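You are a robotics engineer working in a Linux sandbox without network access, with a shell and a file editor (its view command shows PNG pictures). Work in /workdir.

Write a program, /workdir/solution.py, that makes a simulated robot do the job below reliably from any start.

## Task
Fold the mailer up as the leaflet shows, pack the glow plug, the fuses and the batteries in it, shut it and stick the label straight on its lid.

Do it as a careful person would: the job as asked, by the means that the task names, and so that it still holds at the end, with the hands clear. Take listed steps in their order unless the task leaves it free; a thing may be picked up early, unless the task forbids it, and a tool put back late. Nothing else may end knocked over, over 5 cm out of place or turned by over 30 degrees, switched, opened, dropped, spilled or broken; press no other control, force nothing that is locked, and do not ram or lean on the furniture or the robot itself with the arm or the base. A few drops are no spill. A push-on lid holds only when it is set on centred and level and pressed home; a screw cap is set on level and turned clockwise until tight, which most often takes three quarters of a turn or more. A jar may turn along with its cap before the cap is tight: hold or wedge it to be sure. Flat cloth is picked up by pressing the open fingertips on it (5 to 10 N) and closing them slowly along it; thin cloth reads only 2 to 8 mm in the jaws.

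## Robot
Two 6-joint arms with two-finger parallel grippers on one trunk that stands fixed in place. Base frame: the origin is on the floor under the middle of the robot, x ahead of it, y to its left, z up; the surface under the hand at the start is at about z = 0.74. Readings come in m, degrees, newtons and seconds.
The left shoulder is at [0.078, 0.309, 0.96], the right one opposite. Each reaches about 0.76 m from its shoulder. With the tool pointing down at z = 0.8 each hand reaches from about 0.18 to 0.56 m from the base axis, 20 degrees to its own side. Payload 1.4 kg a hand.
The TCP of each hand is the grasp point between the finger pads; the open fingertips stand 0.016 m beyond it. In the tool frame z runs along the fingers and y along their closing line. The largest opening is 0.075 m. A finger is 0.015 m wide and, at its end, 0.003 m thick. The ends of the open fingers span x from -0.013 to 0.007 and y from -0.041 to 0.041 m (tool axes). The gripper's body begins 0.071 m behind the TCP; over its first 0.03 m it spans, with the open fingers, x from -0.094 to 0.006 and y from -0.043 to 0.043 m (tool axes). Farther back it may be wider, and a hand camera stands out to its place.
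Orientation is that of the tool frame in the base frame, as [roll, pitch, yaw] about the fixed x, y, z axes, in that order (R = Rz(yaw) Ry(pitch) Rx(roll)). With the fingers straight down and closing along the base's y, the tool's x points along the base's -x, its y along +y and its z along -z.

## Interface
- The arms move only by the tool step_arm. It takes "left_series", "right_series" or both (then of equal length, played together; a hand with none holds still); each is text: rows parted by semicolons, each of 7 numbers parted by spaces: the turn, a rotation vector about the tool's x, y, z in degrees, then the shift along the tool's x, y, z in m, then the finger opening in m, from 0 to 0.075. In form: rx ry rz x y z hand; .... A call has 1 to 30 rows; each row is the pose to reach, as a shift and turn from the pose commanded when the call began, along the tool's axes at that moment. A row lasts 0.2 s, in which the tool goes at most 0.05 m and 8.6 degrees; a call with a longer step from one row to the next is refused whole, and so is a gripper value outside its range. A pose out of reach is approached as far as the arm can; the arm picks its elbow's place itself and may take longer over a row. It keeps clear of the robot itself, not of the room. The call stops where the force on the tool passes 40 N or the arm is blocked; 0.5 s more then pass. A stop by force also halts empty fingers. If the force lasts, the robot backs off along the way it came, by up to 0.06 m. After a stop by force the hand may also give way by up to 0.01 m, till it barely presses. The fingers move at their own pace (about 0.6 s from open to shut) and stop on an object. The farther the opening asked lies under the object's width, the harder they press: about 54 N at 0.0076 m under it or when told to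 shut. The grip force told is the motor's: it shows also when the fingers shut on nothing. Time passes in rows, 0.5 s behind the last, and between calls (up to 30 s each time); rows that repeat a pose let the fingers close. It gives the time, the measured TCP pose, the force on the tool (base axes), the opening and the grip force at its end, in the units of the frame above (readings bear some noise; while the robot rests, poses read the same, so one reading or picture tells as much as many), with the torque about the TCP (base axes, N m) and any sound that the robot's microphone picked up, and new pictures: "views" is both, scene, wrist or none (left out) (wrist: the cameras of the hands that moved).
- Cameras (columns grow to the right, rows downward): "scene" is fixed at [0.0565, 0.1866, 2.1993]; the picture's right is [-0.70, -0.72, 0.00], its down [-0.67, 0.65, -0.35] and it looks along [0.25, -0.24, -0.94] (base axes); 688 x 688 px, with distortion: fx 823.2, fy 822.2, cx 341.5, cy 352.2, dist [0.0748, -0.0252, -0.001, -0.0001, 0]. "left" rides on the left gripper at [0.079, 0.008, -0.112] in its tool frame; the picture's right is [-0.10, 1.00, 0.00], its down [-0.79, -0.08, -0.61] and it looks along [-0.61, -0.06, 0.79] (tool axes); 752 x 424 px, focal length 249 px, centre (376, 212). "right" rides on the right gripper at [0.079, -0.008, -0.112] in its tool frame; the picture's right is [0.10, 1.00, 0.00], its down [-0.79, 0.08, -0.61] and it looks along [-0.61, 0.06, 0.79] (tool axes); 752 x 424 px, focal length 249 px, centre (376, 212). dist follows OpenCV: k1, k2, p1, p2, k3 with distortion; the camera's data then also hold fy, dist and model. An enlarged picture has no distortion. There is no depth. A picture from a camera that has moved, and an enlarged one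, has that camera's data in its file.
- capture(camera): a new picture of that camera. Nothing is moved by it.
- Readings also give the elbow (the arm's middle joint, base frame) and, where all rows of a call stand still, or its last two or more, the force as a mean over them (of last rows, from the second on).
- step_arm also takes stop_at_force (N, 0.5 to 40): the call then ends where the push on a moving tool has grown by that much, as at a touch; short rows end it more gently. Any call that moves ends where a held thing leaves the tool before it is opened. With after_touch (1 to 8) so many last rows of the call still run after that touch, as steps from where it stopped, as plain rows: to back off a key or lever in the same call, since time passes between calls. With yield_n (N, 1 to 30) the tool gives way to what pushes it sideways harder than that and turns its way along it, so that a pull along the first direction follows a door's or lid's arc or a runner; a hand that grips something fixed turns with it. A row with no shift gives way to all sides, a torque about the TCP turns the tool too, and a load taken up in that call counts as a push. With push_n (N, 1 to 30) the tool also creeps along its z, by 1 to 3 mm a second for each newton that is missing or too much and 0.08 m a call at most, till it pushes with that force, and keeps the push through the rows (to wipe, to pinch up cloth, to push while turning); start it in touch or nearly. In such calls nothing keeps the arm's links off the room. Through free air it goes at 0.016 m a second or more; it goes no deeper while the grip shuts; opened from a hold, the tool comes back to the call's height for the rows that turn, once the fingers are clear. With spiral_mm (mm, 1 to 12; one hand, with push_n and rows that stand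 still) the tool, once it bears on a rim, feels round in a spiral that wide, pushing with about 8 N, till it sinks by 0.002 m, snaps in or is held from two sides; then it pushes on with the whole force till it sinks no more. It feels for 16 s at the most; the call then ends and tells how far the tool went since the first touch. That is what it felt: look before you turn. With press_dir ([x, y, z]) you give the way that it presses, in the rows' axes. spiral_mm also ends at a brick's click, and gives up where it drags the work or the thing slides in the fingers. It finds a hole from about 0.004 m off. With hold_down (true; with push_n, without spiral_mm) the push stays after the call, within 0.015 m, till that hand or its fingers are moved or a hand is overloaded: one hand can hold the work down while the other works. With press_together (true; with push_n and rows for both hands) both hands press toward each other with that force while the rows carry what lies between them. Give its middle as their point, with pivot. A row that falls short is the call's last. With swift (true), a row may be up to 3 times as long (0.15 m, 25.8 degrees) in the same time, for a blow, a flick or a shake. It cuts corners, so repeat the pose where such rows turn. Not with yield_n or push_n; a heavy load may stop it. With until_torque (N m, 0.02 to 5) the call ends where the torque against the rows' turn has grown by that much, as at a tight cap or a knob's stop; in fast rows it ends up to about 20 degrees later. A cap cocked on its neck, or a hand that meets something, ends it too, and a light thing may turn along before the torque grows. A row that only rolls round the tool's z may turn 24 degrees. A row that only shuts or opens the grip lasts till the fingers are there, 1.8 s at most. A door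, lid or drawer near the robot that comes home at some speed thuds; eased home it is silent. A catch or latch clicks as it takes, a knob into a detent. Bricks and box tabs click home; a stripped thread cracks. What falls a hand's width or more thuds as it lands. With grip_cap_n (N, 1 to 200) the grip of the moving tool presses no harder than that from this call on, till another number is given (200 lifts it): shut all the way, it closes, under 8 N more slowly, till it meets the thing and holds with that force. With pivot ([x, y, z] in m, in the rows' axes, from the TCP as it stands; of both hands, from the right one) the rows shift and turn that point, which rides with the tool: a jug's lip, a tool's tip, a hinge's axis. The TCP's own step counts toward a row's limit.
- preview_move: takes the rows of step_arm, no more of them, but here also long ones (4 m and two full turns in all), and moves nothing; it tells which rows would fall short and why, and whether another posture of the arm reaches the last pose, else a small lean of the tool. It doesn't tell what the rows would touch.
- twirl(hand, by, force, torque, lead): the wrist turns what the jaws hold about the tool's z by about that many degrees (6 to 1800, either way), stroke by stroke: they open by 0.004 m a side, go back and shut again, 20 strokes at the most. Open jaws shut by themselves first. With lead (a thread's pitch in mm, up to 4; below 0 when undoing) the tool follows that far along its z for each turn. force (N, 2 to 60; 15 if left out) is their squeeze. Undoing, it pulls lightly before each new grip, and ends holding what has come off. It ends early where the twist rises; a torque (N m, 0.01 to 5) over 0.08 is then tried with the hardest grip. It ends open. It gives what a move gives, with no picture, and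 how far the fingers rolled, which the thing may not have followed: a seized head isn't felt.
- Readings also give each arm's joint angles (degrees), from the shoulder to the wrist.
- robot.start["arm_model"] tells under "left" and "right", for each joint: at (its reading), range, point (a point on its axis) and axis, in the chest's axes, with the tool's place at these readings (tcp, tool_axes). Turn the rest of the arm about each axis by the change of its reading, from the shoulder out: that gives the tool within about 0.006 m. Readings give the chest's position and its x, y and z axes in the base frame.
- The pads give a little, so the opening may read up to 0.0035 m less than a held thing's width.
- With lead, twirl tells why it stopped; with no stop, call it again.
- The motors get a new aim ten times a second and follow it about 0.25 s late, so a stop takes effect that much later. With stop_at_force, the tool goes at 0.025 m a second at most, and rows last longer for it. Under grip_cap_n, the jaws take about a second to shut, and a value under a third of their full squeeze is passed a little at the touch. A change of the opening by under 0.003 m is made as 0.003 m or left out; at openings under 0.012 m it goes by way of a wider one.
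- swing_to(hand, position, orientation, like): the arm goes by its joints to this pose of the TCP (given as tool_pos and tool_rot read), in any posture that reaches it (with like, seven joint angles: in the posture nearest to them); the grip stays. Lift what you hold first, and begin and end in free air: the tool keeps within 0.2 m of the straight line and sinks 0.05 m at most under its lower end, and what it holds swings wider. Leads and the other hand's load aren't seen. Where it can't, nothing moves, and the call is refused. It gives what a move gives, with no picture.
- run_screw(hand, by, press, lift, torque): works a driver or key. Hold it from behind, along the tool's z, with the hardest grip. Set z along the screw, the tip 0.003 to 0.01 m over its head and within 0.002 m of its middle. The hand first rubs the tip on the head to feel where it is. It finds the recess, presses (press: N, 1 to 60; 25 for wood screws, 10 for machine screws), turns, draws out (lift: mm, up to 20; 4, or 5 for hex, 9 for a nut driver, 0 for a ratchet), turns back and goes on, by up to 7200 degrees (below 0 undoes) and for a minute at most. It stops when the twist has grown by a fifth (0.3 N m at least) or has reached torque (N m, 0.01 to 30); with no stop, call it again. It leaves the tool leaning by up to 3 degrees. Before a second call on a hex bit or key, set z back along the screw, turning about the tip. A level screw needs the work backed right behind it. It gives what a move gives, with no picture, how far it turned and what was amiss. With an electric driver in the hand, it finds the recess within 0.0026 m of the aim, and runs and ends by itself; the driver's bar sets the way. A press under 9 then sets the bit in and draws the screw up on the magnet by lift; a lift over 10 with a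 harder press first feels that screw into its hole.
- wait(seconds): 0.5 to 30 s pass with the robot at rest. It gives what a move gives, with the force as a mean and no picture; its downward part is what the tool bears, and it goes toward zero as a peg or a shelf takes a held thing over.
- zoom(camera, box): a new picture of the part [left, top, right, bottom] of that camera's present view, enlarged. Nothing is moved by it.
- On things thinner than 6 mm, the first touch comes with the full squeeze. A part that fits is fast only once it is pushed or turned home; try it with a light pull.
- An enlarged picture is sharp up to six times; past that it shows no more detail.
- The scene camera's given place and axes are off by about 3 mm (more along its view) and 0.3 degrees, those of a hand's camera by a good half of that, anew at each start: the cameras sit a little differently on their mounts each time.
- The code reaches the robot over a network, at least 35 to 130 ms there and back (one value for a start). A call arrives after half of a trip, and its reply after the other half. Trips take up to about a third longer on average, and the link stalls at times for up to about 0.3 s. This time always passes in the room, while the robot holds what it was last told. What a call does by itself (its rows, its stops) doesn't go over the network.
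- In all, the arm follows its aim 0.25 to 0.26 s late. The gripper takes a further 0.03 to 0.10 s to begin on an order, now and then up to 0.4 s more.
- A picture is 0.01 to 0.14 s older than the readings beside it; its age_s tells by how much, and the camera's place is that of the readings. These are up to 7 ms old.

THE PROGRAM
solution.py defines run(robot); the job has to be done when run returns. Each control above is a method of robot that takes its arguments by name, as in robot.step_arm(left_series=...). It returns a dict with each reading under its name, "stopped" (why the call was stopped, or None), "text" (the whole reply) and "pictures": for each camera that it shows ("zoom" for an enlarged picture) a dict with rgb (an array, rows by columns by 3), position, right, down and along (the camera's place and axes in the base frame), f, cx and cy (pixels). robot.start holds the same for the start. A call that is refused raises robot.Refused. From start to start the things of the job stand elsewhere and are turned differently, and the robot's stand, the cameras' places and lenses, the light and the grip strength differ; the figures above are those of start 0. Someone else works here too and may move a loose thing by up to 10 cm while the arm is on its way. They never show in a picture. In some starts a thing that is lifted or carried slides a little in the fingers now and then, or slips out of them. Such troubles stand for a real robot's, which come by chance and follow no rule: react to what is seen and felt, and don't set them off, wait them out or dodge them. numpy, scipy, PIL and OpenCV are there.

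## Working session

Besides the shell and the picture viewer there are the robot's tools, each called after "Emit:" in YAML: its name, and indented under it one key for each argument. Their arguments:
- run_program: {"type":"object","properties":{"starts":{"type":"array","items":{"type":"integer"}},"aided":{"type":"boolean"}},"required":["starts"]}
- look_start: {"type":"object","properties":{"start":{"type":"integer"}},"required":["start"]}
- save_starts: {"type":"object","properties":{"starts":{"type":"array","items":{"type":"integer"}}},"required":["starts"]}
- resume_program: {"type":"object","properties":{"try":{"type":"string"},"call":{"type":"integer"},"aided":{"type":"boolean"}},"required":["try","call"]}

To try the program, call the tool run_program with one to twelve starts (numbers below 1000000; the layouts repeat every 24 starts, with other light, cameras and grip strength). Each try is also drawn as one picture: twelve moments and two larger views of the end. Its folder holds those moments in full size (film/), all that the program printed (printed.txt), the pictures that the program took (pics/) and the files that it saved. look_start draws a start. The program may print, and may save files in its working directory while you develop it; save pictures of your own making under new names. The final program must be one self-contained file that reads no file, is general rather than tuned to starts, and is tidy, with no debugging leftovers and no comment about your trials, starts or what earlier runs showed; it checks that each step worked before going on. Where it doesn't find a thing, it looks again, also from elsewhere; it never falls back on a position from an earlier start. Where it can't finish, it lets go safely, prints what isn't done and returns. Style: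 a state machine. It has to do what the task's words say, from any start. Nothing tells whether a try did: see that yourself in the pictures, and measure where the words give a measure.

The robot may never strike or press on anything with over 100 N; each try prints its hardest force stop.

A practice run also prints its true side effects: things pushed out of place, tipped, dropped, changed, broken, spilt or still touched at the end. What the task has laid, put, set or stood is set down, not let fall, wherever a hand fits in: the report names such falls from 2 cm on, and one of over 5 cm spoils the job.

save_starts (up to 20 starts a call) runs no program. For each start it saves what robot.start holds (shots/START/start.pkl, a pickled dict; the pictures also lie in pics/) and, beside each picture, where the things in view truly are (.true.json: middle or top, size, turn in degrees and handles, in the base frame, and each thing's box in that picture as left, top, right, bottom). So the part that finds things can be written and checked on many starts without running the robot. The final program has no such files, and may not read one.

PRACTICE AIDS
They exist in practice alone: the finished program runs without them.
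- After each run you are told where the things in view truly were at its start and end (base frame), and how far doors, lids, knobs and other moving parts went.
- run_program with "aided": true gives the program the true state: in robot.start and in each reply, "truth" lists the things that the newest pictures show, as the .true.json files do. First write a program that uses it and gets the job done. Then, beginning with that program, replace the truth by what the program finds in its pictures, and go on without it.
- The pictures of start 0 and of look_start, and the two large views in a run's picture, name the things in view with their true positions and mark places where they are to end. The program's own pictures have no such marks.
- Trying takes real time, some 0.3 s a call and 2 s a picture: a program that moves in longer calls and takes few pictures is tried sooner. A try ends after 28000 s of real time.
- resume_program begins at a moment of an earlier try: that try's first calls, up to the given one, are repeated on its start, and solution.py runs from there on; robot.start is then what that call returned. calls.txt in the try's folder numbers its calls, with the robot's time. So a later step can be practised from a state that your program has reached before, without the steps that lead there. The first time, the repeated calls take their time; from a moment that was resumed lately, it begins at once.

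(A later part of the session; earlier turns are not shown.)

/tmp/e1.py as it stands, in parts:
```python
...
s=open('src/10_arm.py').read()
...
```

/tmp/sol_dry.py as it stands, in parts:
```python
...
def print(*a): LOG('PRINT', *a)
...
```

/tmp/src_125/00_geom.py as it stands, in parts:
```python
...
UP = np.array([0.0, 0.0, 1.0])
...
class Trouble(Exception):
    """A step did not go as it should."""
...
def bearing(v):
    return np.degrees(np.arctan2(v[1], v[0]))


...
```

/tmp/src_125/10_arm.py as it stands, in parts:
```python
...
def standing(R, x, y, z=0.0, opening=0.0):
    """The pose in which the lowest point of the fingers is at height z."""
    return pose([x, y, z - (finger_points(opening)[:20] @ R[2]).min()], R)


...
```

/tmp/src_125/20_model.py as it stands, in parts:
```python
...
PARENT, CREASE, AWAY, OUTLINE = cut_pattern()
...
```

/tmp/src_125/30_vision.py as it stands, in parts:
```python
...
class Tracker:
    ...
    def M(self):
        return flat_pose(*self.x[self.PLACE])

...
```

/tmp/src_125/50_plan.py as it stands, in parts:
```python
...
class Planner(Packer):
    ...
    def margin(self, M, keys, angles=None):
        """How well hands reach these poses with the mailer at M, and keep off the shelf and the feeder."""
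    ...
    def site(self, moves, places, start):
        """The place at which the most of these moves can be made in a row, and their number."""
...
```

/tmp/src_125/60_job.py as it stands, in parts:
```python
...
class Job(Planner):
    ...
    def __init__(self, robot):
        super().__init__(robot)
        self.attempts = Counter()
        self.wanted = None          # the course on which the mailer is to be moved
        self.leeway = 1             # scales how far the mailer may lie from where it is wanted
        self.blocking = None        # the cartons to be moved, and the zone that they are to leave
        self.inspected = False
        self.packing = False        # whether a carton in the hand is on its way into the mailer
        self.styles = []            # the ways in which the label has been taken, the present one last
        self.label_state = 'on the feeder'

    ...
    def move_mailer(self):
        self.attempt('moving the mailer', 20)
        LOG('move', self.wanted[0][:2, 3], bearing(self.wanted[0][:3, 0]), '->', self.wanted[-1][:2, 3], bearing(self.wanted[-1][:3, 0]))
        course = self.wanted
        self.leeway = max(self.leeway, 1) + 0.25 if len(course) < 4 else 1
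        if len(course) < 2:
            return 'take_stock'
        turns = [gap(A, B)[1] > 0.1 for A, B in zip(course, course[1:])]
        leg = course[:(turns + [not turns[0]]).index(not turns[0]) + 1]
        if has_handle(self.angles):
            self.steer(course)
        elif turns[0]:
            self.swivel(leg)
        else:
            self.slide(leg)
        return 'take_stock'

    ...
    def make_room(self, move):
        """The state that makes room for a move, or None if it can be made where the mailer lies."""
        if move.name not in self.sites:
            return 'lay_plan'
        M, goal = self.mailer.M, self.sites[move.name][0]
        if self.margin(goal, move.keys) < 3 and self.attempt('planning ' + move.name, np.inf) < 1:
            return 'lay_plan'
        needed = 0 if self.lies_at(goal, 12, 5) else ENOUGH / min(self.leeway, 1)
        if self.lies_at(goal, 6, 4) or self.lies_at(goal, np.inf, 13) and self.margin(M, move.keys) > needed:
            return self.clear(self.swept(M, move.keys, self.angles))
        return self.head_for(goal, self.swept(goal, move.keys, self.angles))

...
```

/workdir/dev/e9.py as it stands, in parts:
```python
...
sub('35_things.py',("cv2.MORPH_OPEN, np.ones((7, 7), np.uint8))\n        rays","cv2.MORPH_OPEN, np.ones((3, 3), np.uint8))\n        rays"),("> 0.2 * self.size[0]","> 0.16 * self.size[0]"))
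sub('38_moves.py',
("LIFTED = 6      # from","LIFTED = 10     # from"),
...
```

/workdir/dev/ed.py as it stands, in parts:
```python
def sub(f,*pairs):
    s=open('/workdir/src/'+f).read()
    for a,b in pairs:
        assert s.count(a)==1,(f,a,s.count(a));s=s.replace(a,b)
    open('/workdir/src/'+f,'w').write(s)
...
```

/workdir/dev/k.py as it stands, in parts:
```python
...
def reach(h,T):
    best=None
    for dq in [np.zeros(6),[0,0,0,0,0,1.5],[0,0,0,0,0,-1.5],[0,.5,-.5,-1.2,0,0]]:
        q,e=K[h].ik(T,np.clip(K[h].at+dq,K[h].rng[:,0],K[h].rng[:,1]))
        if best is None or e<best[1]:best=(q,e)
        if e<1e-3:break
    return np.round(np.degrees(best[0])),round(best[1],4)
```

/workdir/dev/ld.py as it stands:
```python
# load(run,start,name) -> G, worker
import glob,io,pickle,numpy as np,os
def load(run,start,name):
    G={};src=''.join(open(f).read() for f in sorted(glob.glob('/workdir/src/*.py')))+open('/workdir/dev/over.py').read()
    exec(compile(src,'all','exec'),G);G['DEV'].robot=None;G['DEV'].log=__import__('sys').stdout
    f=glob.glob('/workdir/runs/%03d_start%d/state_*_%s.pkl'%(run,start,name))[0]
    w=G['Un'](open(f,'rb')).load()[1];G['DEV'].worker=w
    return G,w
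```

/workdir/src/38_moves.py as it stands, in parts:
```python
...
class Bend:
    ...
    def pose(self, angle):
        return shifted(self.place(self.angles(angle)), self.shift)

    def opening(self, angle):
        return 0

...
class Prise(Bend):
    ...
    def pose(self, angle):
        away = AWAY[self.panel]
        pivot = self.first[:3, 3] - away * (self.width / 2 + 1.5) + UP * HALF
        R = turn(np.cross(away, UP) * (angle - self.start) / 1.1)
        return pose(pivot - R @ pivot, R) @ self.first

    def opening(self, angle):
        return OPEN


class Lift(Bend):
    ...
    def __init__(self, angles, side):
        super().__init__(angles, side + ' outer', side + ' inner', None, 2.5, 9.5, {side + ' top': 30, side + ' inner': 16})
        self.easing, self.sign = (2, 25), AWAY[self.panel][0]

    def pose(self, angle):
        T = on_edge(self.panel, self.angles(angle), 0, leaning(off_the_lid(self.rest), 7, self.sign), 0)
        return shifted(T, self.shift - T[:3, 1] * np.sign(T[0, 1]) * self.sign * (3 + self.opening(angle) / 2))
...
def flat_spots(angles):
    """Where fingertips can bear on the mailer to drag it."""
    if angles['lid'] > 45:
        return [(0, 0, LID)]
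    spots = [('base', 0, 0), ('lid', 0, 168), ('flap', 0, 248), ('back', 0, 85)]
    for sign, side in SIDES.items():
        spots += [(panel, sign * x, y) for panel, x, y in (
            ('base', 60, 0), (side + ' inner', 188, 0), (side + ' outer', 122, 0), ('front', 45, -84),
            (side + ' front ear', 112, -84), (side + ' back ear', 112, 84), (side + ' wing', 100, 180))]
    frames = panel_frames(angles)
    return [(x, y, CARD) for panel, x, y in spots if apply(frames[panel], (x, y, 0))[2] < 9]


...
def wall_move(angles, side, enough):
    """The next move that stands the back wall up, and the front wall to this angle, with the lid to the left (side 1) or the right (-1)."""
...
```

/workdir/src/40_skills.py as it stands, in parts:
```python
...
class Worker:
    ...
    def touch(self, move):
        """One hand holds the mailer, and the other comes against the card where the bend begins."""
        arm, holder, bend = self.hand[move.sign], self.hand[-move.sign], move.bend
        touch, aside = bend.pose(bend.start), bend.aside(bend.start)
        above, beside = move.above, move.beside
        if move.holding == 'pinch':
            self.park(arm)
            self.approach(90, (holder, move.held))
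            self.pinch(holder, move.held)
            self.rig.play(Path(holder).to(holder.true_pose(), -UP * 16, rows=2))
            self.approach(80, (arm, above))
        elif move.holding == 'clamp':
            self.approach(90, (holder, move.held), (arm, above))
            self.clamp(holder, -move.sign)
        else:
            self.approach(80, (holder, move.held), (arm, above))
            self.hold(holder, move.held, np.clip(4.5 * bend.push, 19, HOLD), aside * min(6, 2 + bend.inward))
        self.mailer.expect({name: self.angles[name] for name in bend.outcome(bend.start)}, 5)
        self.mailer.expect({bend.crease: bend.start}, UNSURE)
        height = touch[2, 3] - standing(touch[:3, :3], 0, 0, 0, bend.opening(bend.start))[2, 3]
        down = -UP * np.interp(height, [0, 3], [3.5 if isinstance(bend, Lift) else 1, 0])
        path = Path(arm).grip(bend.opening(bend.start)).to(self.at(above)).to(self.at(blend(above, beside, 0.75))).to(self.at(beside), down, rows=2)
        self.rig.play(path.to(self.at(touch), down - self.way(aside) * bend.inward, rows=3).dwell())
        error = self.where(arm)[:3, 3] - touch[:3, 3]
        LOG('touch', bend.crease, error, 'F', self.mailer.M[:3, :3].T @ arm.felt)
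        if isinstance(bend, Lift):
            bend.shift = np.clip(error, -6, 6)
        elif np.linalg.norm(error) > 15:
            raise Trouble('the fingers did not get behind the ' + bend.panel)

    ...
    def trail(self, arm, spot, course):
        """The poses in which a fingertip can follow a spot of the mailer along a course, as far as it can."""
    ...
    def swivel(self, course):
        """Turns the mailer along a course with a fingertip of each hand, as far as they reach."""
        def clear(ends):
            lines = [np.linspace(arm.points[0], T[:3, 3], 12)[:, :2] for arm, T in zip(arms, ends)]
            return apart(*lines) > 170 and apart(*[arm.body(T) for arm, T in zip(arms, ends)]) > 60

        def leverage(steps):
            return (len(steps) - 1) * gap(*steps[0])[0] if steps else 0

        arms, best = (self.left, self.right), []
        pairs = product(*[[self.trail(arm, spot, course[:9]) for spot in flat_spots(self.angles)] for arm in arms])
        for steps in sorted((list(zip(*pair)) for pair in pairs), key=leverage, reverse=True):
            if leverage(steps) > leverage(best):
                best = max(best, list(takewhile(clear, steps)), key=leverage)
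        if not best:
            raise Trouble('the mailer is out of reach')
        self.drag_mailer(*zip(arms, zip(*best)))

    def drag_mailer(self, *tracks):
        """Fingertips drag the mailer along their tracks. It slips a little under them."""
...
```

```bash
cd /workdir; grep -v "see[0-9]" runs/125_start147/log.txt | awk '$1<232' | cut -c1-210 | tail -42; echo; awk '$1>788 && $1<875' runs/125_start133/log.txt | cut -c1-210
```

```text
 22.3   spot fuses left (array([601.1, 349.6,   9.3]), -21)
 34.4 gripped fuses 39.0 [ 1.2 -0.4 -1.6]
 34.4 -- move_carton | @458,125,-92 @463,122,-92 t0 c25
 41.6 set l [-402.8   65.3    9.1] aim [-399.3   70.3    7.9] F [ 0.2 -1.6  4.5] w 39.0 |  @463,122,-92 t0
 46.7   spot fuses scene (array([537. , 516.5,   7.9]), -20)
 46.7 -- put_carton_back | @458,125,-92 @463,122,-92 t0 c35
 46.7 move [457.8 125.2] -91.9 -> [405. 120.] 0.0
 51.4 tracks ('left', array([ 0., -0.]), array([457.8, 125.2]), array([365. , 161.3]), 6, 156, 22)
 63.0 landed (array([-6. ,  3.2, -2.9]), array([-0.3, -0.5, 12.5]))
 66.1 hauling lag [4] l [-34.4 -97.4   3.7] aim [-33.  -93.9   5. ] F [0.  5.4 8.2] |  @390,151,-93 t0
 66.1 hauled [386.4 152.2 -91.9] @390,151,-93 t0
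 70.1 -- move_mailer | @386,153,-93 @390,151,-93 t0 c53
 70.1 move [385.8 152.7] -93.2 -> [405. 120.] 0.0
 70.1 tracks ('left', array([-100.,  180.]), array([571.1, 242.6]), array([458.8, 319.4]), 9, 174, 22) ('right', array([188.,   0.]), array([375.4, -35. ]), array([525.9, -13.5]), 9, -140, 22)
 93.9 landed (array([-1.7,  1.2, -1.2]), array([-1. ,  0.6, 11.5])) (array([-1.8,  1.5,  2.2]), array([ 0.4, -1.1, 14. ]))
 98.4 hauling lag [2, 9] l [-170.5   65.6    4.3] aim [-170.4   63.6    5. ] F [1.3 6.7 8.5] r [153.6 156.5   8.2] aim [158.2 149.1   5. ] F [ 4.  -7.3  9. ] |  @389,132,-53 t0
 99.7 hauling lag [2, 9] l [-170.2   65.1    4.4] aim [-170.4   61.5    5. ] F [1.6 6.3 8.5] r [152.6 156.1   9.4] aim [162.9 141.6   5. ] F [-0.9  2.6  7.5] |  @388,131,-53 t0
101.0 hauled [394.7 128.2 -54.3] @388,131,-53 t0
105.3 -- move_mailer | @385,133,-53 @388,131,-53 t0 c80
105.3 move [385.5 132.8] -53.3 -> [405. 120.] 0.0
105.3 tracks ('left', array([ -0., 248.]), array([584.3, 281.1]), array([439. , 363.6]), 9, 178, 22) ('right', array([112., -84.]), array([385.1,  -7.2]), array([516.2,  21.8]), 9, -138, 22)
124.9 landed (array([-3.7, -1.7, -0.6]), array([ 1.5,  1.2, 14.6])) (array([-3.1, -1.2,  1.7]), array([-1.2, -1.9, 13.1]))
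129.4 hauling lag [1, 6] l [-153.4  182.     4.8] aim [-153.   180.9    5. ] F [4.2 5.2 9.1] r [166.9  44.4   7.3] aim [167.1  38.4   5. ] F [ -2.1 -10.4  10.4] |  @405,125,-12 t0
130.7 hauling lag [1, 6] l [-152.2  181.3    4.7] aim [-152.7  179.8    5. ] F [2.2 5.1 9.1] r [167.1  44.8   8.4] aim [167.2  32.4   5. ] F [0.1 3.7 7.6] |  @405,125,-12 t0
131.9 hauled [406.9 120.7 -14.3] @405,125,-12 t0
136.2 -- move_mailer | @403,126,-12 @405,125,-12 t0 c103
152.1 prise l [-36.  245.3   0.5] aim [-35.  244.5   1.4] F [ 1.7  1.6 19.3] w 65.2 |  @405,125,-12 t0
159.9 prised l [-35.8 235.6  19.7] aim [-36.  238.8  21.9] F [ 1.3  0.7 19.1] w 59.5 | fl=47 @405,125,-12 t0
172.0 -- raise_walls | fl=20(20) @401,126,-12 @405,122,-12 t0 c127
188.2 prise l [-35.5 -84.2   0.6] aim [-35.  -82.3   1.4] F [ 3.3 -1.  18.3] w 63.5 |  @405,121,-12 t0
196.1 prised l [-34.7 -69.5  13.9] aim [-35.5 -77.9  21.5] F [ 1.2  0.3 18. ] w 41.2 | fr=8 @405,123,-12 t0
202.4 prise l [-34.  -88.3   0.9] aim [-35.  -82.3   1.4] F [-2.   1.3 14.7] w 62.5 | fr=8 @404,120,-11 t0
210.7 prised l [-34.1 -81.1  18.1] aim [-34.  -82.2  21.4] F [ 0.2 -1.3 19.1] w 53.4 | fr=47 @404,119,-11 t0
216.4 -- raise_walls | fr=18(21) @401,125,-12 @405,120,-11 t0 c149
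216.4 move [401.  125.5] -11.5 -> [405. 120.] 0.0
216.4 TROUBLE move_mailer Trouble('the mailer is out of reach') 
230.5   spot glow plug scene (array([380.3, 495.4,   9.4]), 19)
230.5   spot fuses scene (array([537.4, 516.8,   7.8]), -17)
230.5   spot batteries scene (array([553.5, 425.8,   7.9]), 70)
230.5 -- recover | @400,126,-11 @405,120,-11 t0 c160
230.5 move [399.6 126.3] -11.2 -> [405. 120.] 0.0
230.5 TROUBLE move_mailer Trouble('the mailer is out of reach') 

790.5   see43 lr ok 678/55 d2,-3,-0 ba=58(58)
790.5 -- move_mailer | @403,178,-90 @403,183,-90 t0 c544
798.8   see44 lr ok 826/71 d0,0,-0
803.4 hold l [-35.4  -7.6   6.6] aim [-35.   -2.    6.5] F [-6.4 -4.4 20.7] | fr=65 ba=58 RF=91 LF=99 LB=83 @403,183,-90 t0
806.0 touch right outer [-3.4 -1.  -0.5] F [11.1 -5.   2.1]
808.6    stroke 25/17 off 11 push 2.5 out 0.0 r [137.4   1.3  78.6] aim [155.1  -1.   75.4] F [ 3.8 -4.8  0.8] w 44.0 | fr=65 ba=58 RF=91 RB=74 Rto=5 LF=99 LB=83 @404,183,-90 t0
814.9   see45 lr ok 867/55 d0,-0,0 fl=35() Rou=-1(0) Rto=9(5) Rin=-4(-2)
822.3   see46 lr ok 1005/64 d0,-0,-0 Rin=-6(-2)
822.3 -- roll_sides | Rto=7(5) Rin=-6(-2) @403,178,-90 @404,182,-90 t0 c565
830.2   see47 lr ok 829/79 d0,0,0 Rto=8(5)
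835.0 hold l [-31.6  -8.5   6.8] aim [-35.   -2.    6.5] F [-4.8 -2.5 13.7] | fr=65 ba=59 RF=91 Rto=5 LF=99 LB=83 @406,179,-89 t0
837.6 touch right outer [-48.1   3.5  17.4] F [ 3.7 -4.8  0.4]
840.4    stroke 24/17 off 13 push 2.5 out 0.0 r [131.7   6.   84.3] aim [150.2   3.5  83.3] F [ 4.6 -4.   0.6] w 44.5 | fr=65 ba=59 RF=91 RB=74 Rto=5 LF=99 LB=83 @407,178,-89 t0
846.6   see48 lr ok 893/64 d3,-3,0 fl=36() Rou=-2(0) Rto=16(5) Rin=-10(-2)
854.1   see49 lr ok 1003/63 d1,-1,-0 Rto=13(5) Rin=-11(-2)
854.1 -- roll_sides | Rto=13(5) Rin=-11(-2) @407,174,-90 @407,177,-89 t0 c586
861.9   see50 lr ok 828/77 d0,0,0 Rto=14(5) Rin=-9(-2)
866.4 hold l [-32.9  -7.    6.7] aim [-35.   -2.    6.5] F [-6.8 -3.6 18.2] | fr=65 ba=59 RF=91 Rto=5 LF=99 LB=83 @409,175,-89 t0
869.1 touch right outer [-48.3   3.2  17. ] F [ 3.1 -2.8  0.6]
871.9    stroke 25/17 off 13 push 2.5 out 0.0 r [129.7   5.1  85. ] aim [149.4   3.2  83.8] F [ 4.1 -6.3 -1.1] w 44.5 | fr=65 ba=59 RF=91 RB=74 Rto=5 LF=99 LB=83 @409,174,-89 t0
```

```bash
cd /workdir; sed -n 277,335p src/40_skills.py
```

```text
        """The fingers go back with the card until it stays, and get clear of it."""
        path, rest = Path(arm), bend.left_at(angle)
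        for step in np.linspace(angle, rest, int((angle - rest) / 15) + 2)[1:]:
            path.to(self.at(shifted(bend.pose(step), bend.aside(step) * 12 * isinstance(bend, Lift))))
        self.mailer.expect(bend.outcome(angle), 6)
        self.rig.play(path.by(self.way(bend.aside(rest)) * 12).by(-path.pose[:3, 2] * 55))

    def fold(self, move):
        """Bends a crease past the angle at which it is to stay, lets it set, and looks at it."""
        arm = self.hand[move.sign]
        self.touch(move)
        reached = self.stroke(arm, move.bend, move.goal)
        if move.goal > 60:
            self.rig.wait(3)
            REP('   dwell', arm)
        self.release(arm, move.bend, reached)
        self.let_off(move)

    def let_off(self, move):
        """Both hands rise from the mailer after a move, and look at it."""
        arm, holder = self.hand[move.sign], self.hand[-move.sign]
        if move.holding == 'pinch':
            self.rig.play(self.up(arm, 90))
            self.unpinch(holder)
        self.withdraw(90, arm, holder)

    def prise(self, move):
        """Presses on the card, draws the other finger in to a flat panel's edge, and tips the hand back."""
        arm, bend = self.hand[move.sign], move.bend
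        self.park(self.other(arm))
        self.approach(50, (arm, bend.first))
        T, rest = self.at(bend.first), bend.left_at(move.goal)
        self.rig.play(Path(arm).grip(OPEN).to(shifted(T, UP * 8), rows=3))
        self.rig.settle(arm, shifted(T, UP * 8))
        for _ in range(4):
            self.rig.play(Path(arm).to(T, -UP * 2, rows=2).to(T, -UP * 16, rows=3).dwell())
            self.rig.play(Path(arm).grip(OPEN - 13).dwell(3), grip_cap_n=25)
            REP('prise', arm)
            bend.first, bend.width = pose(self.where(arm)[:3, 3], bend.first[:3, :3]), arm.width
            path = Path(arm).grip(40).dwell(2)
            for angle in np.linspace(bend.start, move.goal, 8)[1:]:
                path.to(self.at(bend.pose(angle)), -UP * 18)
            self.rig.play(path.dwell(2), grip_cap_n=9)
            REP('prised', arm)
            if arm.width > 48:      # the edge has not slipped from the finger
                break
            self.rig.play(Path(arm).by(NO_FORCE, force=-UP * 6).grip(OPEN).dwell(3))
        self.mailer.expect({bend.crease: rest}, UNSURE)
        self.rig.play(Path(arm).to(self.at(bend.pose(rest)), -UP * 4).grip(OPEN).dwell(2))
        self.rig.play(Path(arm).by(self.way(AWAY[bend.panel]) * 4).by(UP * 60), grip_cap_n=200)
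        self.look()

    def roll(self, move):
        """Raises a side, rolls it in between the front and the back wall, and draws its tabs into their slots."""
        arm, roll = self.hand[move.sign], move.bend
        self.touch(move)
        self.rig.play(self.follow(arm, roll, roll.start, 90))
        self.set_walls(move, 88)
        self.rig.play(self.follow(arm, roll, 90, 155))
```

```bash
cd /workdir; for f in runs/125_start*/log.txt; do echo $f; grep -A1 -E "touch (right|left) outer" $f | grep -B1 "/17 " | grep -v "^--" | sed -E 's/fr=[0-9]+ //; s/ba=[0-9]+ //; s/fl=[0-9]+ //; s/[RL][FB]=[0-9]+ //g' | cut -c1-175 | head -4; done; ls runs/125_start133/pics | tail -30 | tr '\n' ' '
```

```text
runs/125_start129/log.txt
695.7 touch right outer [-0.1 -4.3  0.8] F [11.3 -5.3  3.9]
698.3    stroke 20/17 off 12 push 2.5 out 0.0 r [145.9  -5.1  73.3] aim [158.3  -4.3  76.7] F [ 1.5 -3.   0.4] w 44.5 | Rto=10 @403,162,-90 t0
726.4 touch left outer [ 2.6 -3.8  0.3] F [-8.5  3.8  3.1]
729.2    stroke 22/17 off 15 push 2.5 out 0.0 l [-138.7   -6.1   72.7] aim [-155.8   -3.8   76.2] F [-0.6 -0.9 -1.5] w 44.5 | Lto=9 @404,162,-90 t0
runs/125_start130/log.txt
622.1 touch right outer [-1.  -2.6 -0.4] F [ 8.9 -3.4  3.6]
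624.7    stroke 19/17 off 14 push 2.5 out 0.0 r [143.8  -3.6  69.8] aim [157.5  -2.6  75.5] F [-0.2  0.4 -2.1] w 44.2 | Rto=11 @430,67,-88 t0
651.3 touch left outer [ 1.5 -5.2  0.9] F [-8.5 -5.3  5.7]
653.9    stroke 19/17 off 13 push 2.5 out 0.0 l [-144.1   -6.3   71.6] aim [-156.9   -5.2   76.8] F [ 0.2 -0.3 -1.3] w 44.2 | Lto=9 @430,67,-88 t0
runs/125_start131/log.txt
678.1 touch right outer [-3.3 -5.2  0.3] F [10.5 -5.5  4.5]
680.7    stroke 16/17 off 5 push 2.5 out 0.0 r [152.8  -4.2  71.2] aim [155.1  -5.2  76.2] F [ 1.7 -0.9 -0.4] w 44.8 | Rou=11 Rto=42 Rin=16 @450,56,-86 t0
709.5 touch left outer [ 1.6 -4.1  0.5] F [-10.   -3.8   3.7]
712.1    stroke 19/17 off 13 push 2.5 out 0.0 l [-144.3   -4.5   71.2] aim [-156.9   -4.1   76.4] F [-0.3  0.2 -1.2] w 44.3 | Lto=10 @451,57,-86 t0
runs/125_start132/log.txt
643.6 touch right outer [-1.7 -4.3  0.1] F [10.1 -5.9  3.8]
646.2    stroke 19/17 off 17 push 2.5 out 0.0 r [141.6  -6.3  67.9] aim [156.8  -4.3  76. ] F [ 0.2 -0.7 -1.3] w 43.5 | Rto=10 @432,47,-84 t0
675.3 touch left outer [-2.8 -4.3 -0.4] F [-10.5  -5.    3.1]
677.9    stroke 20/17 off 13 push 2.5 out 0.0 l [-148.4   -3.6   71.1] aim [-161.3   -4.3   75.5] F [ 0.3 -0.4 -3.3] w 43.5 | Lto=7 @434,52,-84 t0
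runs/125_start133/log.txt
806.0 touch right outer [-3.4 -1.  -0.5] F [11.1 -5.   2.1]
808.6    stroke 25/17 off 11 push 2.5 out 0.0 r [137.4   1.3  78.6] aim [155.1  -1.   75.4] F [ 3.8 -4.8  0.8] w 44.0 | Rto=5 @404,183,-90 t0
837.6 touch right outer [-48.1   3.5  17.4] F [ 3.7 -4.8  0.4]
840.4    stroke 24/17 off 13 push 2.5 out 0.0 r [131.7   6.   84.3] aim [150.2   3.5  83.3] F [ 4.6 -4.   0.6] w 44.5 | Rto=5 @407,178,-89 t0
runs/125_start134/log.txt
497.9 touch right outer [ 3.3 -6.4  1.6] F [11.2 -3.9  4.5]
500.5    stroke 20/17 off 13 push 2.5 out 0.0 r [149.2  -6.7  73. ] aim [161.8  -6.   77.5] F [ 0.2 -0.5 -1.6] w 44.0 | Rto=11 @416,64,-89 t0
531.5 touch left outer [-0.3 -5.2  0.2] F [-9.9 -5.4  5.1]
534.3    stroke 19/17 off 13 push 2.5 out 0.0 l [-147.2   -5.    70.4] aim [-158.7   -5.2   76.1] F [ 0.4 -0.1 -2.2] w 44.4 | Lto=10 @417,63,-89 t0
runs/125_start135/log.txt
708.1 touch right outer [-0.2 -5.3  1.7] F [11.2 -5.1  3.5]
710.7    stroke 21/17 off 10 push 2.5 out 0.0 r [145.7  -5.8  76.2] aim [158.3  -5.3  77.6] F [ 2.7 -3.8  0.3] w 44.2 | Rto=8 @412,167,-92 t0
738.2 touch left outer [ 3.4 -2.4  1. ] F [-9.6  3.   4.4]
740.8    stroke 21/17 off 15 push 2.5 out 0.0 l [-139.8   -5.1   72.2] aim [-155.1   -2.4   76.9] F [-0.8  0.  -2.6] w 44.2 | Lto=10 @413,167,-92 t0
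runs/125_start147/log.txt
runs/125_start148/log.txt
606.1 touch right outer [ 6.9 -3.5 -0.3] F [10.  -4.2  4.2]
608.8    stroke 16/17 off 5 push 2.5 out 0.0 r [163.6  -3.6  69.7] aim [164.5  -3.5  75.6] F [ 1.9 -0.6 -0.4] w 44.4 | Rou=9 Rto=44 Rin=15 @443,58,-85 t0
638.0 touch left outer [ 1.6 -3.6 -0.3] F [-9.  -3.6  3.7]
640.6    stroke 20/17 off 12 push 2.5 out 0.0 l [-143.9   -1.9   72.8] aim [-156.9   -3.6   75.6] F [ 0.  -0.6 -2. ] w 44.4 | Lto=10 @443,58,-85 t0
runs/125_start150/log.txt
584.9 touch right outer [-3.1 -3.1 -2.4] F [11.6 -4.6  2.2]
587.5    stroke 26/17 off 11 push 2.5 out 0.0 r [135.8  -0.6  77.7] aim [155.4  -3.1  73.5] F [ 4.5 -5.4 -0.4] w 43.6 | Rto=6 @411,200,-91 t0
616.0 touch left outer [ 2.6 -2.8  0.1] F [-9.7  3.5  3.6]
618.5    stroke 21/17 off 18 push 2.5 out 0.0 l [-137.9   -5.6   69.7] aim [-155.9   -2.8   76. ] F [-0.2  0.2 -0.8] w 44.2 | Lto=9 @412,200,-91 t0
659_zoom.json 659_zoom.png 663_left.json 663_left.png 664_right.json 664_right.png 673_left.json 673_left.png 674_right.json 674_right.png 679_left.json 679_left.png 680_right.json 680_right.png 681_zoom.json 681_zoom.png 685_left.json 685_left.png 686_right.json 686_right.png 694_left.json 694_left.png 695_right.json 695_right.png 699_left.json 699_left.png 700_right.json 700_right.png 701_zoom.json 701_zoom.png 
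```

```bash
cd /workdir; ls runs/125_start147 | grep state | tr '\n' ' '; cat > dev/t48.py <<'E'
import sys,builtins,glob; sys.path.insert(0,'dev')
from ld import *
G,w=load(125,147,'take_stock149'); globals().update(G); print=builtins.print
mv=wall_move(w.angles,w.side,w.front_enough); print(mv.name, w.margin(w.mailer.M,mv.keys), w.near,w.far, w.leeway)
print(w.make_room(mv)); 
for T in w.wanted: print(T[:2,3].round(),round(bearing(T[:3,0]),1))
print(flat_spots(w.angles))
for arm in (w.left,w.right):
  print(arm.name,[ (s[:2],len(w.trail(arm,s,w.wanted[:9]))) for s in flat_spots(w.angles)])
try: w.move_mailer()
except Exception as e:
    import traceback; print(traceback.format_exc()[-700:])
E
python3 dev/t48.py
```

```text
state_147_100_lay_plan9.pkl state_147_1053_take_stock80.pkl state_147_1362_take_stock103.pkl state_147_1720_take_stock127.pkl state_147_2164_take_stock149.pkl state_147_2305_take_stock160.pkl state_147_2408_take_stock171.pkl state_147_2508_take_stock182.pkl state_147_2607_take_stock193.pkl state_147_2709_take_stock204.pkl state_147_2811_take_stock215.pkl state_147_2914_take_stock226.pkl state_147_3014_take_stock237.pkl state_147_344_take_stock25.pkl state_147_467_take_stock35.pkl state_147_701_take_stock53.pkl bending the back to 131 degrees -100 348 741.1384998731845 1
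move_mailer
[401. 125.] -11.5
[405. 125.] -5.8
[409. 125.] 0.0
[405. 120.] 0.0
[(0, 0, 2.8), (0, 168, 2.8), (0, 85, 2.8), (60, 0, 2.8), (188, 0, 2.8), (122, 0, 2.8), (112, 84, 2.8), (100, 180, 2.8), (-60, 0, 2.8), (-188, 0, 2.8), (-122, 0, 2.8), (-112, 84, 2.8), (-100, 180, 2.8)]
left [((0, 0), 4), ((0, 168), 4), ((0, 85), 4), ((60, 0), 4), ((188, 0), 4), ((122, 0), 4), ((112, 84), 4), ((100, 180), 4), ((-60, 0), 0), ((-188, 0), 0), ((-122, 0), 0), ((-112, 84), 0), ((-100, 180), 0)]
right [((0, 0), 4), ((0, 168), 0), ((0, 85), 0), ((60, 0), 0), ((188, 0), 0), ((122, 0), 0), ((112, 84), 0), ((100, 180), 0), ((-60, 0), 0), ((-188, 0), 0), ((-122, 0), 0), ((-112, 84), 0), ((-100, 180), 0)]
  0.0 move [401.  125.5] -11.5 -> [405. 120.] 0.0
Traceback (most recent call last):
  File "/workdir/dev/t48.py", line 10, in <module>
    try: w.move_mailer()
         ~~~~~~~~~~~~~^^
  File "all", line 2561, in move_mailer
  File "all", line 1969, in swivel
Trouble: the mailer is out of reach
```

```bash
cd /workdir; cat > /tmp/e.py <<'E'
import sys; sys.path.insert(0,'dev')
from ed import *
sub('38_moves.py',
("""    spots = [('base', 0, 0), ('lid', 0, 168), ('flap', 0, 248), ('back', 0, 85)]""",
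 """    spots = [('base', 0, 0), ('base', 0, -35), ('lid', 0, 168), ('lid', 0, 205), ('flap', 0, 248), ('back', 0, 85)]"""),
("""        self.easing, self.sign = (2, 25), AWAY[self.panel][0]
""","""        self.easing, self.sign = (2, 25), AWAY[self.panel][0]
        T = self.pose(self.start)
        self.shift = UP * (standing(T[:3, :3], 0, 0, 0, self.opening(self.start)) - T)[2, 3]      # it starts on the table
"""))
sub('40_skills.py',
("""            bend.shift = np.clip(error, -6, 6)""","""            bend.shift += np.clip(error, -6, 6)"""),
('''        """Turns the mailer along a course with a fingertip of each hand, as far as they reach."""''',
 '''        """Turns the mailer along a course with a fingertip of each hand, as far as they reach. Tells whether they do at all."""'''),
("""        if not best:
            raise Trouble('the mailer is out of reach')
        self.drag_mailer(*zip(arms, zip(*best)))
""","""        if best:
            self.drag_mailer(*zip(arms, zip(*best)))
        return bool(best)
"""))
sub('60_job.py',
("""            self.swivel(leg)
""","""            self.cramped = not self.swivel(leg)
"""),
("""        self.blocking = None  ""","""        self.cramped = False        # whether the hands have found no room to turn it
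        self.blocking = None  """),
("""        M, goal = self.mailer.M, self.sites[move.name][0]
""","""        M, (goal, swept) = self.mailer.M, self.sites[move.name]
        if self.cramped:
            goal, _ = self.site([move], [pose([x, y, 0], M[:3, :3]) for x in (385, 405, 425) for y in range(-80, 201, 20)], M)
            self.sites[move.name], self.cramped = (goal, swept), False
"""))
E
python3 /tmp/e.py; grep -n "begin" -A14 dev/over.py | head -40
```

```text
140:def begin(robot, make):
141-    """returns (worker, name of the saved state or None)"""
142-    DEV.robot = Proxy(robot)
143-    if DEV.t > 0.5:
144-        key = min((k for k in STATES if k[0] == start_number()), key=lambda k: abs(k[1] - DEV.t * 10))
145-        name, DEV.worker, DEV.n, DEV.k, sc, tr = Un(io.BytesIO(zlib.decompress(base64.b64decode(STATES[key])))).load()
146-        DEV.scene = Picture.__new__(Picture); DEV.scene.__dict__ = sc; DEV.truth = {**tr, **DEV.truth}; LOG('resumed', key, name)
147-        for k, v in dict(front_enough=70, wings_enough=86, leeway=1, packing=True, styles=[DEV.worker.__dict__.get("style")]).items(): DEV.worker.__dict__.setdefault(k, v)
148-        for t in DEV.worker.things: t.__dict__.setdefault("overlooked", 0)
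149-        DEV.worker.rig.clicks = 0; DEV.worker.rig.resting = True; w = DEV.worker
150-        if not hasattr(w, 'things'): w.cartons, w.label = goods(), Label(); w.things = w.cartons + [w.label]
151-        for a in w.rig.arms.values(): a.__dict__.setdefault('shape', HAND_POINTS); a.low[2] = 34
152-        return DEV.worker, name
153-    DEV.worker = make(DEV.robot)
154-    return DEV.worker, None
```

```bash
cd /workdir; sed -i 's/leeway=1, packing=True/leeway=1, cramped=False, packing=True/' dev/over.py; cat dev/x10.py; for a in "131 1085 1200" "150 985 1040" "150 1335 1385" "135 215 280"; do set -- $a; echo "== $1"; awk -v a=$2 -v b=$3 '$1>a && $1<b' runs/125_start$1/log.txt | grep -v " see[0-9]" | sed -E 's/(fr|ba|[RL](F|B|ou|to|in))=[0-9]+ //g' | cut -c1-200; done
```

```text
_step=Job.step
def step(self,state):
    n=DEV.n;t=time.time();A=dict(self.angles);new=_step(self,state)
    if DEV.n>n or getattr(DEV,'dry',0) and state!='take_stock' and time.time()-t>1:
        DEV.states=getattr(DEV,'states',0)+1;M=self.mailer.M;T=true_angles()
        LOG('--',state,*(['>',new] if new!='take_stock' else []),'|',*['%s=%.0f%s'%(short(k),v,'(%.0f)'%T[k] if k in T else '') for k,v in self.angles.items() if abs(v-A[k])>3 or abs(v-T.get(k,v))>6],'@%.0f,%.0f,%.0f'%(M[0,3],M[1,3],bearing(M[:3,0])),*([true_place()] if T else []),'c%d'%(DEV.n+DEV.snap))
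        if not getattr(DEV,'dry',0):
            if DEV.snap: SNAP(230)
            SAVE('%s%d'%(new,DEV.n))
    return 'done' if new in DEV.stop else new
Job.step=step;DEV.stop=();DEV.snap=True
def experiment(robot):
    w,name=begin(robot,Job)
    if name: Job.survey=lambda self:name.rstrip('0123456789').replace('done','take_stock')
    w.run()
_make=Job.make
def make(self,move):
    _make(self,move);return 'done'
Job.make=make
== 131
1085.3   spot batteries scene (array([527.4, 451. ,   8. ]), -26)
1085.3 -- pack | Rto=88(80) Rin=92(99) @418,-2,-89 @425,-12,-92 t0 c732
1091.4   spot batteries left None
1094.0   spot batteries scene (array([527. , 450.9,   8. ]), -27)
1094.0 -- pack | Rto=88(80) Rin=92(99) @418,-2,-89 @425,-12,-92 t0 c741
1099.9   spot batteries left None
1114.4 gripped batteries 0.0 [-1.2 -0.7 -1.8]
1114.4 TROUBLE pack Trouble('the batteries was missed') 
1114.4 -- pack > recover | Rto=88(80) Rin=92(99) @418,-2,-89 @425,-12,-92 t0 c756
1124.0 -- recover > check_packing | Rto=88(80) Lto=88(80) Lin=92(99) Lwi=-1(0) @419,-2,-90 @425,-12,-92 t0 c765
1133.9 inside [np.True_, np.True_, np.False_] (array([  0.3, -27.9,   5.3]), np.float64(-1.7014182215002591))
1133.9 -- check_packing | Rto=88(80) Rin=92(99) Lto=88(80) Lin=92(99) @419,-2,-90 @425,-12,-92 t0 c771
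1144.8   spot batteries scene (array([520.7, 454.3,   8.1]), -30)
1153.0   spot batteries left None
1155.4   spot batteries scene (array([520.8, 453.1,   8. ]), 148)
1155.4 -- pack | Rto=88(80) Rin=92(99) @419,-2,-90 @425,-12,-92 t0 c787
1160.9   spot batteries left None
1163.5   spot batteries scene (array([520.8, 453.1,   7.9]), -31)
1163.5 -- pack | Rto=88(80) Rin=92(99) @419,-2,-90 @425,-12,-92 t0 c796
1169.1   spot batteries left None
1183.6 gripped batteries 0.0 [0.6 0.4 0.2]
1183.6 TROUBLE pack Trouble('the batteries was missed') 
1183.6 -- pack > recover | Rto=88(80) Rin=92(99) @419,-2,-90 @425,-12,-92 t0 c811
1194.4 -- recover > check_packing | Rto=88(80) Lto=88(80) Lin=92(99) @420,-2,-90 @425,-12,-92 t0 c821
== 150
992.9   spot fuses left (array([359.9, 524.5,   8.4]), 67)
1009.6 gripped fuses 0.0 [-0.  -0.8  0.4]
1009.6 TROUBLE pack Trouble('the fuses was missed') 
1009.6 -- pack > recover | Rto=88(80) Rin=92(99) @417,-13,-90 @418,-10,-90 t0 c648
1021.0 -- recover > check_packing | Rto=88(80) Rin=92(99) Lto=88(80) @418,-13,-90 @418,-10,-90 t0 c657
1030.3 inside [np.True_, np.False_, np.False_] (array([  3.1, -29.1,   2.5]), np.float64(-0.1351587527191608))
1030.3 -- check_packing | Rto=88(80) Rin=92(99) Lto=88(80) Lin=92(99) @418,-13,-91 @418,-10,-90 t0 c663
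== 150
1350.0   spot label right (array([ 386.5, -259.8,   82.6]), -103)
1353.8   spot label right (array([ 387. , -260.9,   80.8]), -103)
1358.6 ('astride', array([  1.5, -19.1,  -1.8]), 54.0, (array([ 397., -261.,  815.]), -102.0, 0))
1362.1 ('taken', array([ -0.8, -26.3,   3.9]), 13.700000000000001, (array([ 398., -261.,  819.]), -102.0, 5))
1363.0 STOPPED stopped in row 1 (right hand): the force on the tool passed its limit at 40 N (the readings are from after the stop); the commanded pose is now the measured one
1363.0 TROUBLE peel_label Trouble('stopped in row 1 (right hand): the force on the tool passed its limit at 40 N (the readings are from after the stop); the commanded pose is now the measured one') 
1363.0 -- peel_label > recover | Rto=88(80) Rin=92(99) @420,-14,-90 @422,-15,-89 t0 c892
1373.7 RESYNC left 1.0 [-0.9 -1.  -1.8]
1375.7 RESYNC right 1.0 [-2.9 -0.9 -5.2]
1377.6 -- recover | Rto=88(80) Rin=92(99) @420,-14,-90 @422,-15,-89 t0 c905
1377.6 label plan (np.float64(16.369566957580417), (0, 0, 45))
== 135
216.7 prised l [-37.8 238.7  13.6] aim [-35.4 245.2  19.5] F [-1.9  2.7 15.4] w 44.8 | fl=60 @393,69,7 t0
229.6 -- raise_walls | fl=24(27) @390,77,8 @393,68,7 t0 c169
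244.9 STOPPED stopped in row 1 (left hand): the force on the tool passed its limit at 40 N (the readings are from after the stop); the commanded pose is now the measured one
244.9 TROUBLE raise_walls Trouble('stopped in row 1 (left hand): the force on the tool passed its limit at 40 N (the readings are from after the stop); the commanded pose is now the measured one') 
244.9 -- raise_walls > recover | @389,76,8 @393,70,7 t0 c180
257.0 RESYNC left 1.0 [-1.1  0.4 -2. ]
258.8 RESYNC right 1.0 [ 0.   0.5 -1. ]
260.7   spot glow plug scene None
260.7   spot fuses scene (array([436.5, 428.8,   7.8]), -26)
260.7   spot batteries scene (array([578.8, 397.7,   7.9]), 39)
260.7   spot glow plug left (array([347.3, 539. ,   9.7]), 65)
260.7 -- recover | @389,80,8 @393,71,7 t0 c196
276.9 STOPPED stopped in row 1 (left hand): the force on the tool passed its limit at 40 N (the readings are from after the stop); the commanded pose is now the measured one
276.9 TROUBLE raise_walls Trouble('stopped in row 1 (left hand): the force on the tool passed its limit at 40 N (the readings are from after the stop); the commanded pose is now the measured one') 
276.9 -- raise_walls > recover | @387,79,8 @393,72,7 t0 c209
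```

```bash
cd /workdir; ls runs/125_start131/pics | awk -F_ '$1>770 && $1<900' | grep png | tr '\n' ' '; awk '$1>1190 && $1<1260' runs/125_start131/log.txt | grep -v " see[0-9]" | sed -E 's/(fr|ba|[RL](F|B|ou|to|in))=[0-9]+ //g' | cut -c1-160;  sed -n '735,760p' runs/125_start131/calls.txt | tr '\n' ';'; cat src/35_things.py
```

```text
774_zoom.png 778_left.png 779_right.png 780_left.png 781_zoom.png 786_left.png 790_scene.png 791_zoom.png 796_left.png 799_scene.png 800_zoom.png 805_left.png 815_zoom.png 822_left.png 823_right.png 824_zoom.png 827_left.png 828_right.png 829_left.png 830_zoom.png 836_scene.png 842_left.png 845_scene.png 846_zoom.png 851_left.png 854_scene.png 855_zoom.png 860_left.png 870_zoom.png 878_left.png 879_right.png 880_zoom.png 883_left.png 884_right.png 885_left.png 886_zoom.png 891_scene.png 896_left.png 899_scene.png 1194.4 -- recover > check_packing | Rto=88(80) Lto=88(80) Lin=92(99) @420,-2,-90 @425,-12,-92 t0 c821
1203.3 inside [np.True_, np.True_, np.False_] (array([  0.9, -27.7,   4.9]), np.float64(-1.4350023844577255))
1203.3 -- check_packing | Rto=88(80) Rin=92(99) Lto=88(80) Lin=92(99) @419,-2,-90 @425,-12,-92 t0 c827
1213.3   spot batteries scene (array([517.8, 455.1,   8.1]), -32)
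1220.3   spot batteries left None
1222.8   spot batteries scene (array([517.8, 453.8,   7.9]), -29)
1222.8 -- pack | Rto=88(80) Rin=92(99) @419,-2,-90 @425,-12,-92 t0 c841
1229.5   spot batteries left (array([499.1, 465.1,   9.5]), 146)
1239.9 gripped batteries 34.8 [-0.8 -0.  -0.2]
1239.9 -- pack | Rto=88(80) Rin=92(99) @419,-2,-90 @425,-12,-92 t0 c855
735 1090.3 s step_arm;736 1091.4 s wait;737 1091.5 s capture;738 1092.9 s step_arm;739 1094.0 s wait;740 1094.1 s capture;741 1094.4 s zoom;742 1096.2 s step_arm;743 1097.3 s wait;744 1098.8 s step_arm;745 1099.9 s wait;746 1100.0 s capture;747 1101.4 s step_arm;748 1102.5 s wait;749 1103.4 s step_arm;750 1104.5 s wait;751 1105.4 s step_arm;752 1106.5 s wait;753 1107.8 s step_arm;754 1108.9 s wait;755 1114.4 s step_arm;756 1114.5 s zoom;757 1116.2 s step_arm;758 1117.0 s step_arm;759 1119.0 s step_arm;760 1120.0 s step_arm;

# ---------------------------------------------------------------- the cartons and the label

def patches(mask):
    return cv2.findContours(mask, cv2.RETR_EXTERNAL, cv2.CHAIN_APPROX_NONE)[0]


class Thing:
    """A block of known size and colour that lies level. T is the pose of its middle, or None while it is not found."""

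    def __init__(self, name, size, height, tint=None):
        self.name, self.size, self.height, self.tint = name, np.array(size, float), height, tint
        self.corners = np.array([(x, y, z) for x in (-1, 1) for y in (-1, 1) for z in (-1, 1)]) * self.size / 2
        self.T = None
        self.overlooked = 0     # how often in a row a close look has failed to show it

    def mask(self, picture):
        """The pixels that have its colour, and the white print among them."""
        table = (picture.light > 4.2) & (picture.warmth < picture.card_warmth)
        tint = picture.log[..., ::2] - picture.log[..., 1:2]
        tint = tint - np.median(tint[table], 0)
        share = tint @ unit(self.tint)
        share = share * (share > 0.9 * np.linalg.norm(tint, axis=2)) / np.linalg.norm(self.tint)
        core = cv2.morphologyEx((share > 0.45).astype(np.uint8), cv2.MORPH_OPEN, np.ones((2, 2), np.uint8))
        near = cv2.dilate(core, cv2.getStructuringElement(cv2.MORPH_ELLIPSE, (23, 23))) > 0
        bright = picture.light > np.median(picture.light[table]) + 0.28
        return (core > 0) | near & (bright | (share > 0.3) & (picture.light > np.median(picture.light[table]) - 0.1))

    def plausible(self, picture, C, T):
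        return True

    def distance(self, X, T=None):
        """How far points lie from it, or would if it had this pose."""
        return np.linalg.norm(np.maximum(abs(apply(inv(self.T if T is None else T), X)) - self.size / 2, 0), axis=-1)

    def outline(self, picture, C, T):
        U = picture.pixels(apply(T, self.corners), C)
        return U[cv2.convexHull(U.astype(np.float32), returnPoints=False).ravel()]

    def blobs(self, picture, C, convex):
        """For each patch of about the right size: its place, its rim and the pixels to a millimetre there."""
        mask = cv2.morphologyEx(self.mask(picture).astype(np.uint8), cv2.MORPH_CLOSE, np.ones((7, 7), np.uint8))
        for rim in patches(mask) if convex else ():
            cv2.fillConvexPoly(mask, cv2.convexHull(rim), 1)
        for rim in patches(mask):
            ray = C[:3, :3] @ np.r_[(rim[:, 0].mean(0) - picture.centre) / picture.focal, 1]
            depth = (self.height - C[2, 3]) / min(ray[2], -1e-3)
            if len(rim) > 20 and 0 < depth < 2500:
                T = pose(C[:3, 3] + depth * ray)
                if 0.3 < cv2.contourArea(rim) / cv2.contourArea(self.outline(picture, C, T).astype(np.float32)) < 2.5:
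                    yield T[:3, 3], rim[:, 0].astype(float), picture.focal[0] / depth

    def sight(self, picture, C, convex=False):
        """Its pose in a picture taken from the camera pose C, or None."""
        found = []
        for place, rim, scale in self.blobs(picture, C, convex):
            tolerance = 1 + scale

            def placed(x):
                return pose(place + x[:3], turn(UP * x[3]))

            def misses(x):
                return (outside(self.outline(picture, C, placed(x)), rim) + 0.5) / tolerance

            for yaw in range(0, 360, 60):
                x = np.array([0, 0, 0, yaw], float)
                for width in (8, 8, 4, 4, 2, 2, 1, 1, 1):
                    J, r = slope(misses, x), misses(x)
                    weighted = J.T / (1 + (r / width) ** 2) ** 2
                    x -= np.linalg.solve(weighted @ J + np.diag([0.01, 0.01, 0.3, 0.01]), weighted @ r + [0, 0, 0.3 * x[2], 0])
                T = placed(x)
                outline = self.outline(picture, C, T)
                marks = np.vstack([np.linspace(a, b, 2 + int(np.linalg.norm(b - a)))
                                   for a, b in zip(outline, np.roll(outline, -1, 0))])
                share = (cKDTree(rim).query(marks)[0] < tolerance + 0.5).mean()
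                if share > 0.7 and abs(x[2]) < 0.06 * abs(C[2, 3] - self.height) + 5 and self.plausible(picture, C, T):
                    found.append((share, T))
        return max(found, key=lambda entry: entry[0])[1] if found else None


class Label(Thing):
    """The label. On its feeder, its y points from its free end into the feeder."""

    def __init__(self, height=75, on_feeder=True):
        super().__init__('label', (62, 84, 0.2), height)
        self.on_feeder = on_feeder

    def distance(self, X, T=None):
        """How far points lie from the feeder, with the label on it."""
        return np.linalg.norm(np.maximum(abs(apply(inv(self.T), X) - [0, 30, -37]) - [61, 72, 38], 0), axis=-1)

    def mask(self, picture):
        return picture.light > np.percentile(picture.light, 99.8) - 0.3

    def plausible(self, picture, C, T):
        """It lies as it did; or the dark feeder lies round its far end, and the lighter table beyond its free end."""
        if not self.on_feeder:
            return True
        if self.T is not None and gap(self.T, T)[0] < 35:
            return gap(self.T, T)[1] < 90
        spots = np.array([(x, y, 0) for x in (-42, -20, 0, 20, 42) for y in (10, 30, 55, 80) if y > 50 or abs(x) > 40])
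        far, near = (picture.sample(picture.light, picture.pixels(apply(T, spots * way), C)) for way in (1, -1))
        dark, warmth = np.percentile(far, 75), picture.sample(picture.warmth, picture.pixels(apply(T, spots), C))
        return np.median(warmth) < picture.card_warmth and dark < np.percentile(picture.light, 99.8) - 0.9 and dark < np.percentile(near, 90) - 0.2


class Carton(Thing):
    """One of the goods. It is set down at x in the mailer: along the front wall, or behind that and across."""

    def __init__(self, name, size, tint, x, in_front):
        super().__init__(name, size, size[2] / 2, tint)
        self.x, self.in_front, self.packed = x, in_front, False
        self.leans = (12, 25, 0) if in_front else (40, 30, 22)

    def sight(self, picture, C, convex=False):
        """Print on a shaded face leaves bays in its patch; these are filled if it does not fit with them."""
        T = super().sight(picture, C, convex)
        return super().sight(picture, C, True) if T is None else T

    def rim(self):
        """Points round it, where it lies."""
        corners = apply(self.T, self.corners[[0, 2, 6, 4, 0]] * [1, 1, 0])
        return np.vstack([np.linspace(a, b, 8) for a, b in zip(corners, corners[1:])])

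    def shows_inside(self, picture, C):
        """Tells whether a camera above the mailer, with this pose in the mailer's frame, sees it between the walls."""
        solid = cv2.morphologyEx(self.mask(picture).astype(np.uint8), cv2.MORPH_OPEN, np.ones((3, 3), np.uint8))
        rays = np.c_[(np.argwhere(solid)[:, ::-1] - picture.centre) / picture.focal, np.ones(solid.sum())] @ C[:3, :3].T
        depth = (2 * self.height - C[2, 3]) / np.minimum(rays[:, 2], -1e-3)
        inside = outside(OUTLINE['base'], C[:3, 3] + depth[:, None] * rays) < -4
        return ((depth[inside] / picture.focal[0]) ** 2).sum() > 0.16 * self.size[0] * self.size[1]

    def berths(self):
        """The hand's poses in which it can be set down, leaning away from the lid."""
        if self.in_front:
            return [pose([self.x, y, 0], attitude(180, (180, 12), (-90, roll))) for y, roll in ((-5, 13), (1, 18), (7, 23))]
        return [pose([self.x, y, 0], attitude(-90, (-90, lean))) for y, lean in ((16, 41), (12, 40), (8, 38))]


def goods():
    return [Carton('glow plug', (100, 22, 19), (-0.72, -0.47), 0, True),
            Carton('fuses', (60, 40, 16), (1.08, -0.04), -28, False),
            Carton('batteries', (50, 36, 16), (-0.5, 0.58), 29, False)]
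```

```bash
cd /workdir; python3 - <<'E'
from PIL import Image
d='runs/125_start131/pics/'
ims=[Image.open(d+n).convert('RGB') for n in ('796_left.png','805_left.png','860_left.png')]
s=Image.open(d+'799_scene.png').convert('RGB').resize((424,424))
W=Image.new('RGB',(1504,848))
for i,im in enumerate(ims+[s]): W.paste(im,((i%2)*752,(i//2)*424))
W.save('dev/a.png')
E
grep -E "spot batteries|drag|lift " runs/125_start131/log.txt | cut -c1-120 | head -24
```

```text
  0.0   spot batteries scene (array([547.9, 338.1,   8.2]), -29)
 16.4 drag glow plug [370.4 291.3] [497. 478.] 264 
 16.4 drag fuses [297.3 379.4] [310. 478.] 172 
 16.4 drag batteries [547.9 338.1] [541. 412.] 110 
 27.8   spot batteries left (array([535.1, 337.7,   4.1]), -27)
 43.3 dragged [525.7 416.3   4.1] 10.3
 47.6   spot batteries left (array([527.4, 413.7,   5.7]), -27)
 47.6 drag glow plug [370.4 291.3] [387. 500.] 304 
 47.6 drag fuses [297.3 379.4] [310. 478.] 172 
 72.2 dragged [300.8 490.5   9.2] 19.4
 76.4 drag glow plug [370.4 291.3] [387. 500.] 304 
 95.7 dragged [395.3 508.1   8.5] 19.0
221.5 drag batteries [527.4 413.7] [519. 456.] 66 
233.3   spot batteries left (array([516.4, 422. ,   3.8]), -27)
243.1 dragged [506.4 467.4   3.8] 11.3
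247.5   spot batteries left (array([507.9, 464.8,   5.3]), -27)
955.3   spot batteries scene (array([527.2, 452. ,   8.1]), -28)
1081.8   spot batteries left None
1085.3   spot batteries scene (array([527.4, 451. ,   8. ]), -26)
1091.4   spot batteries left None
1094.0   spot batteries scene (array([527. , 450.9,   8. ]), -27)
1099.9   spot batteries left None
1144.8   spot batteries scene (array([520.7, 454.3,   8.1]), -30)
1153.0   spot batteries left None
```

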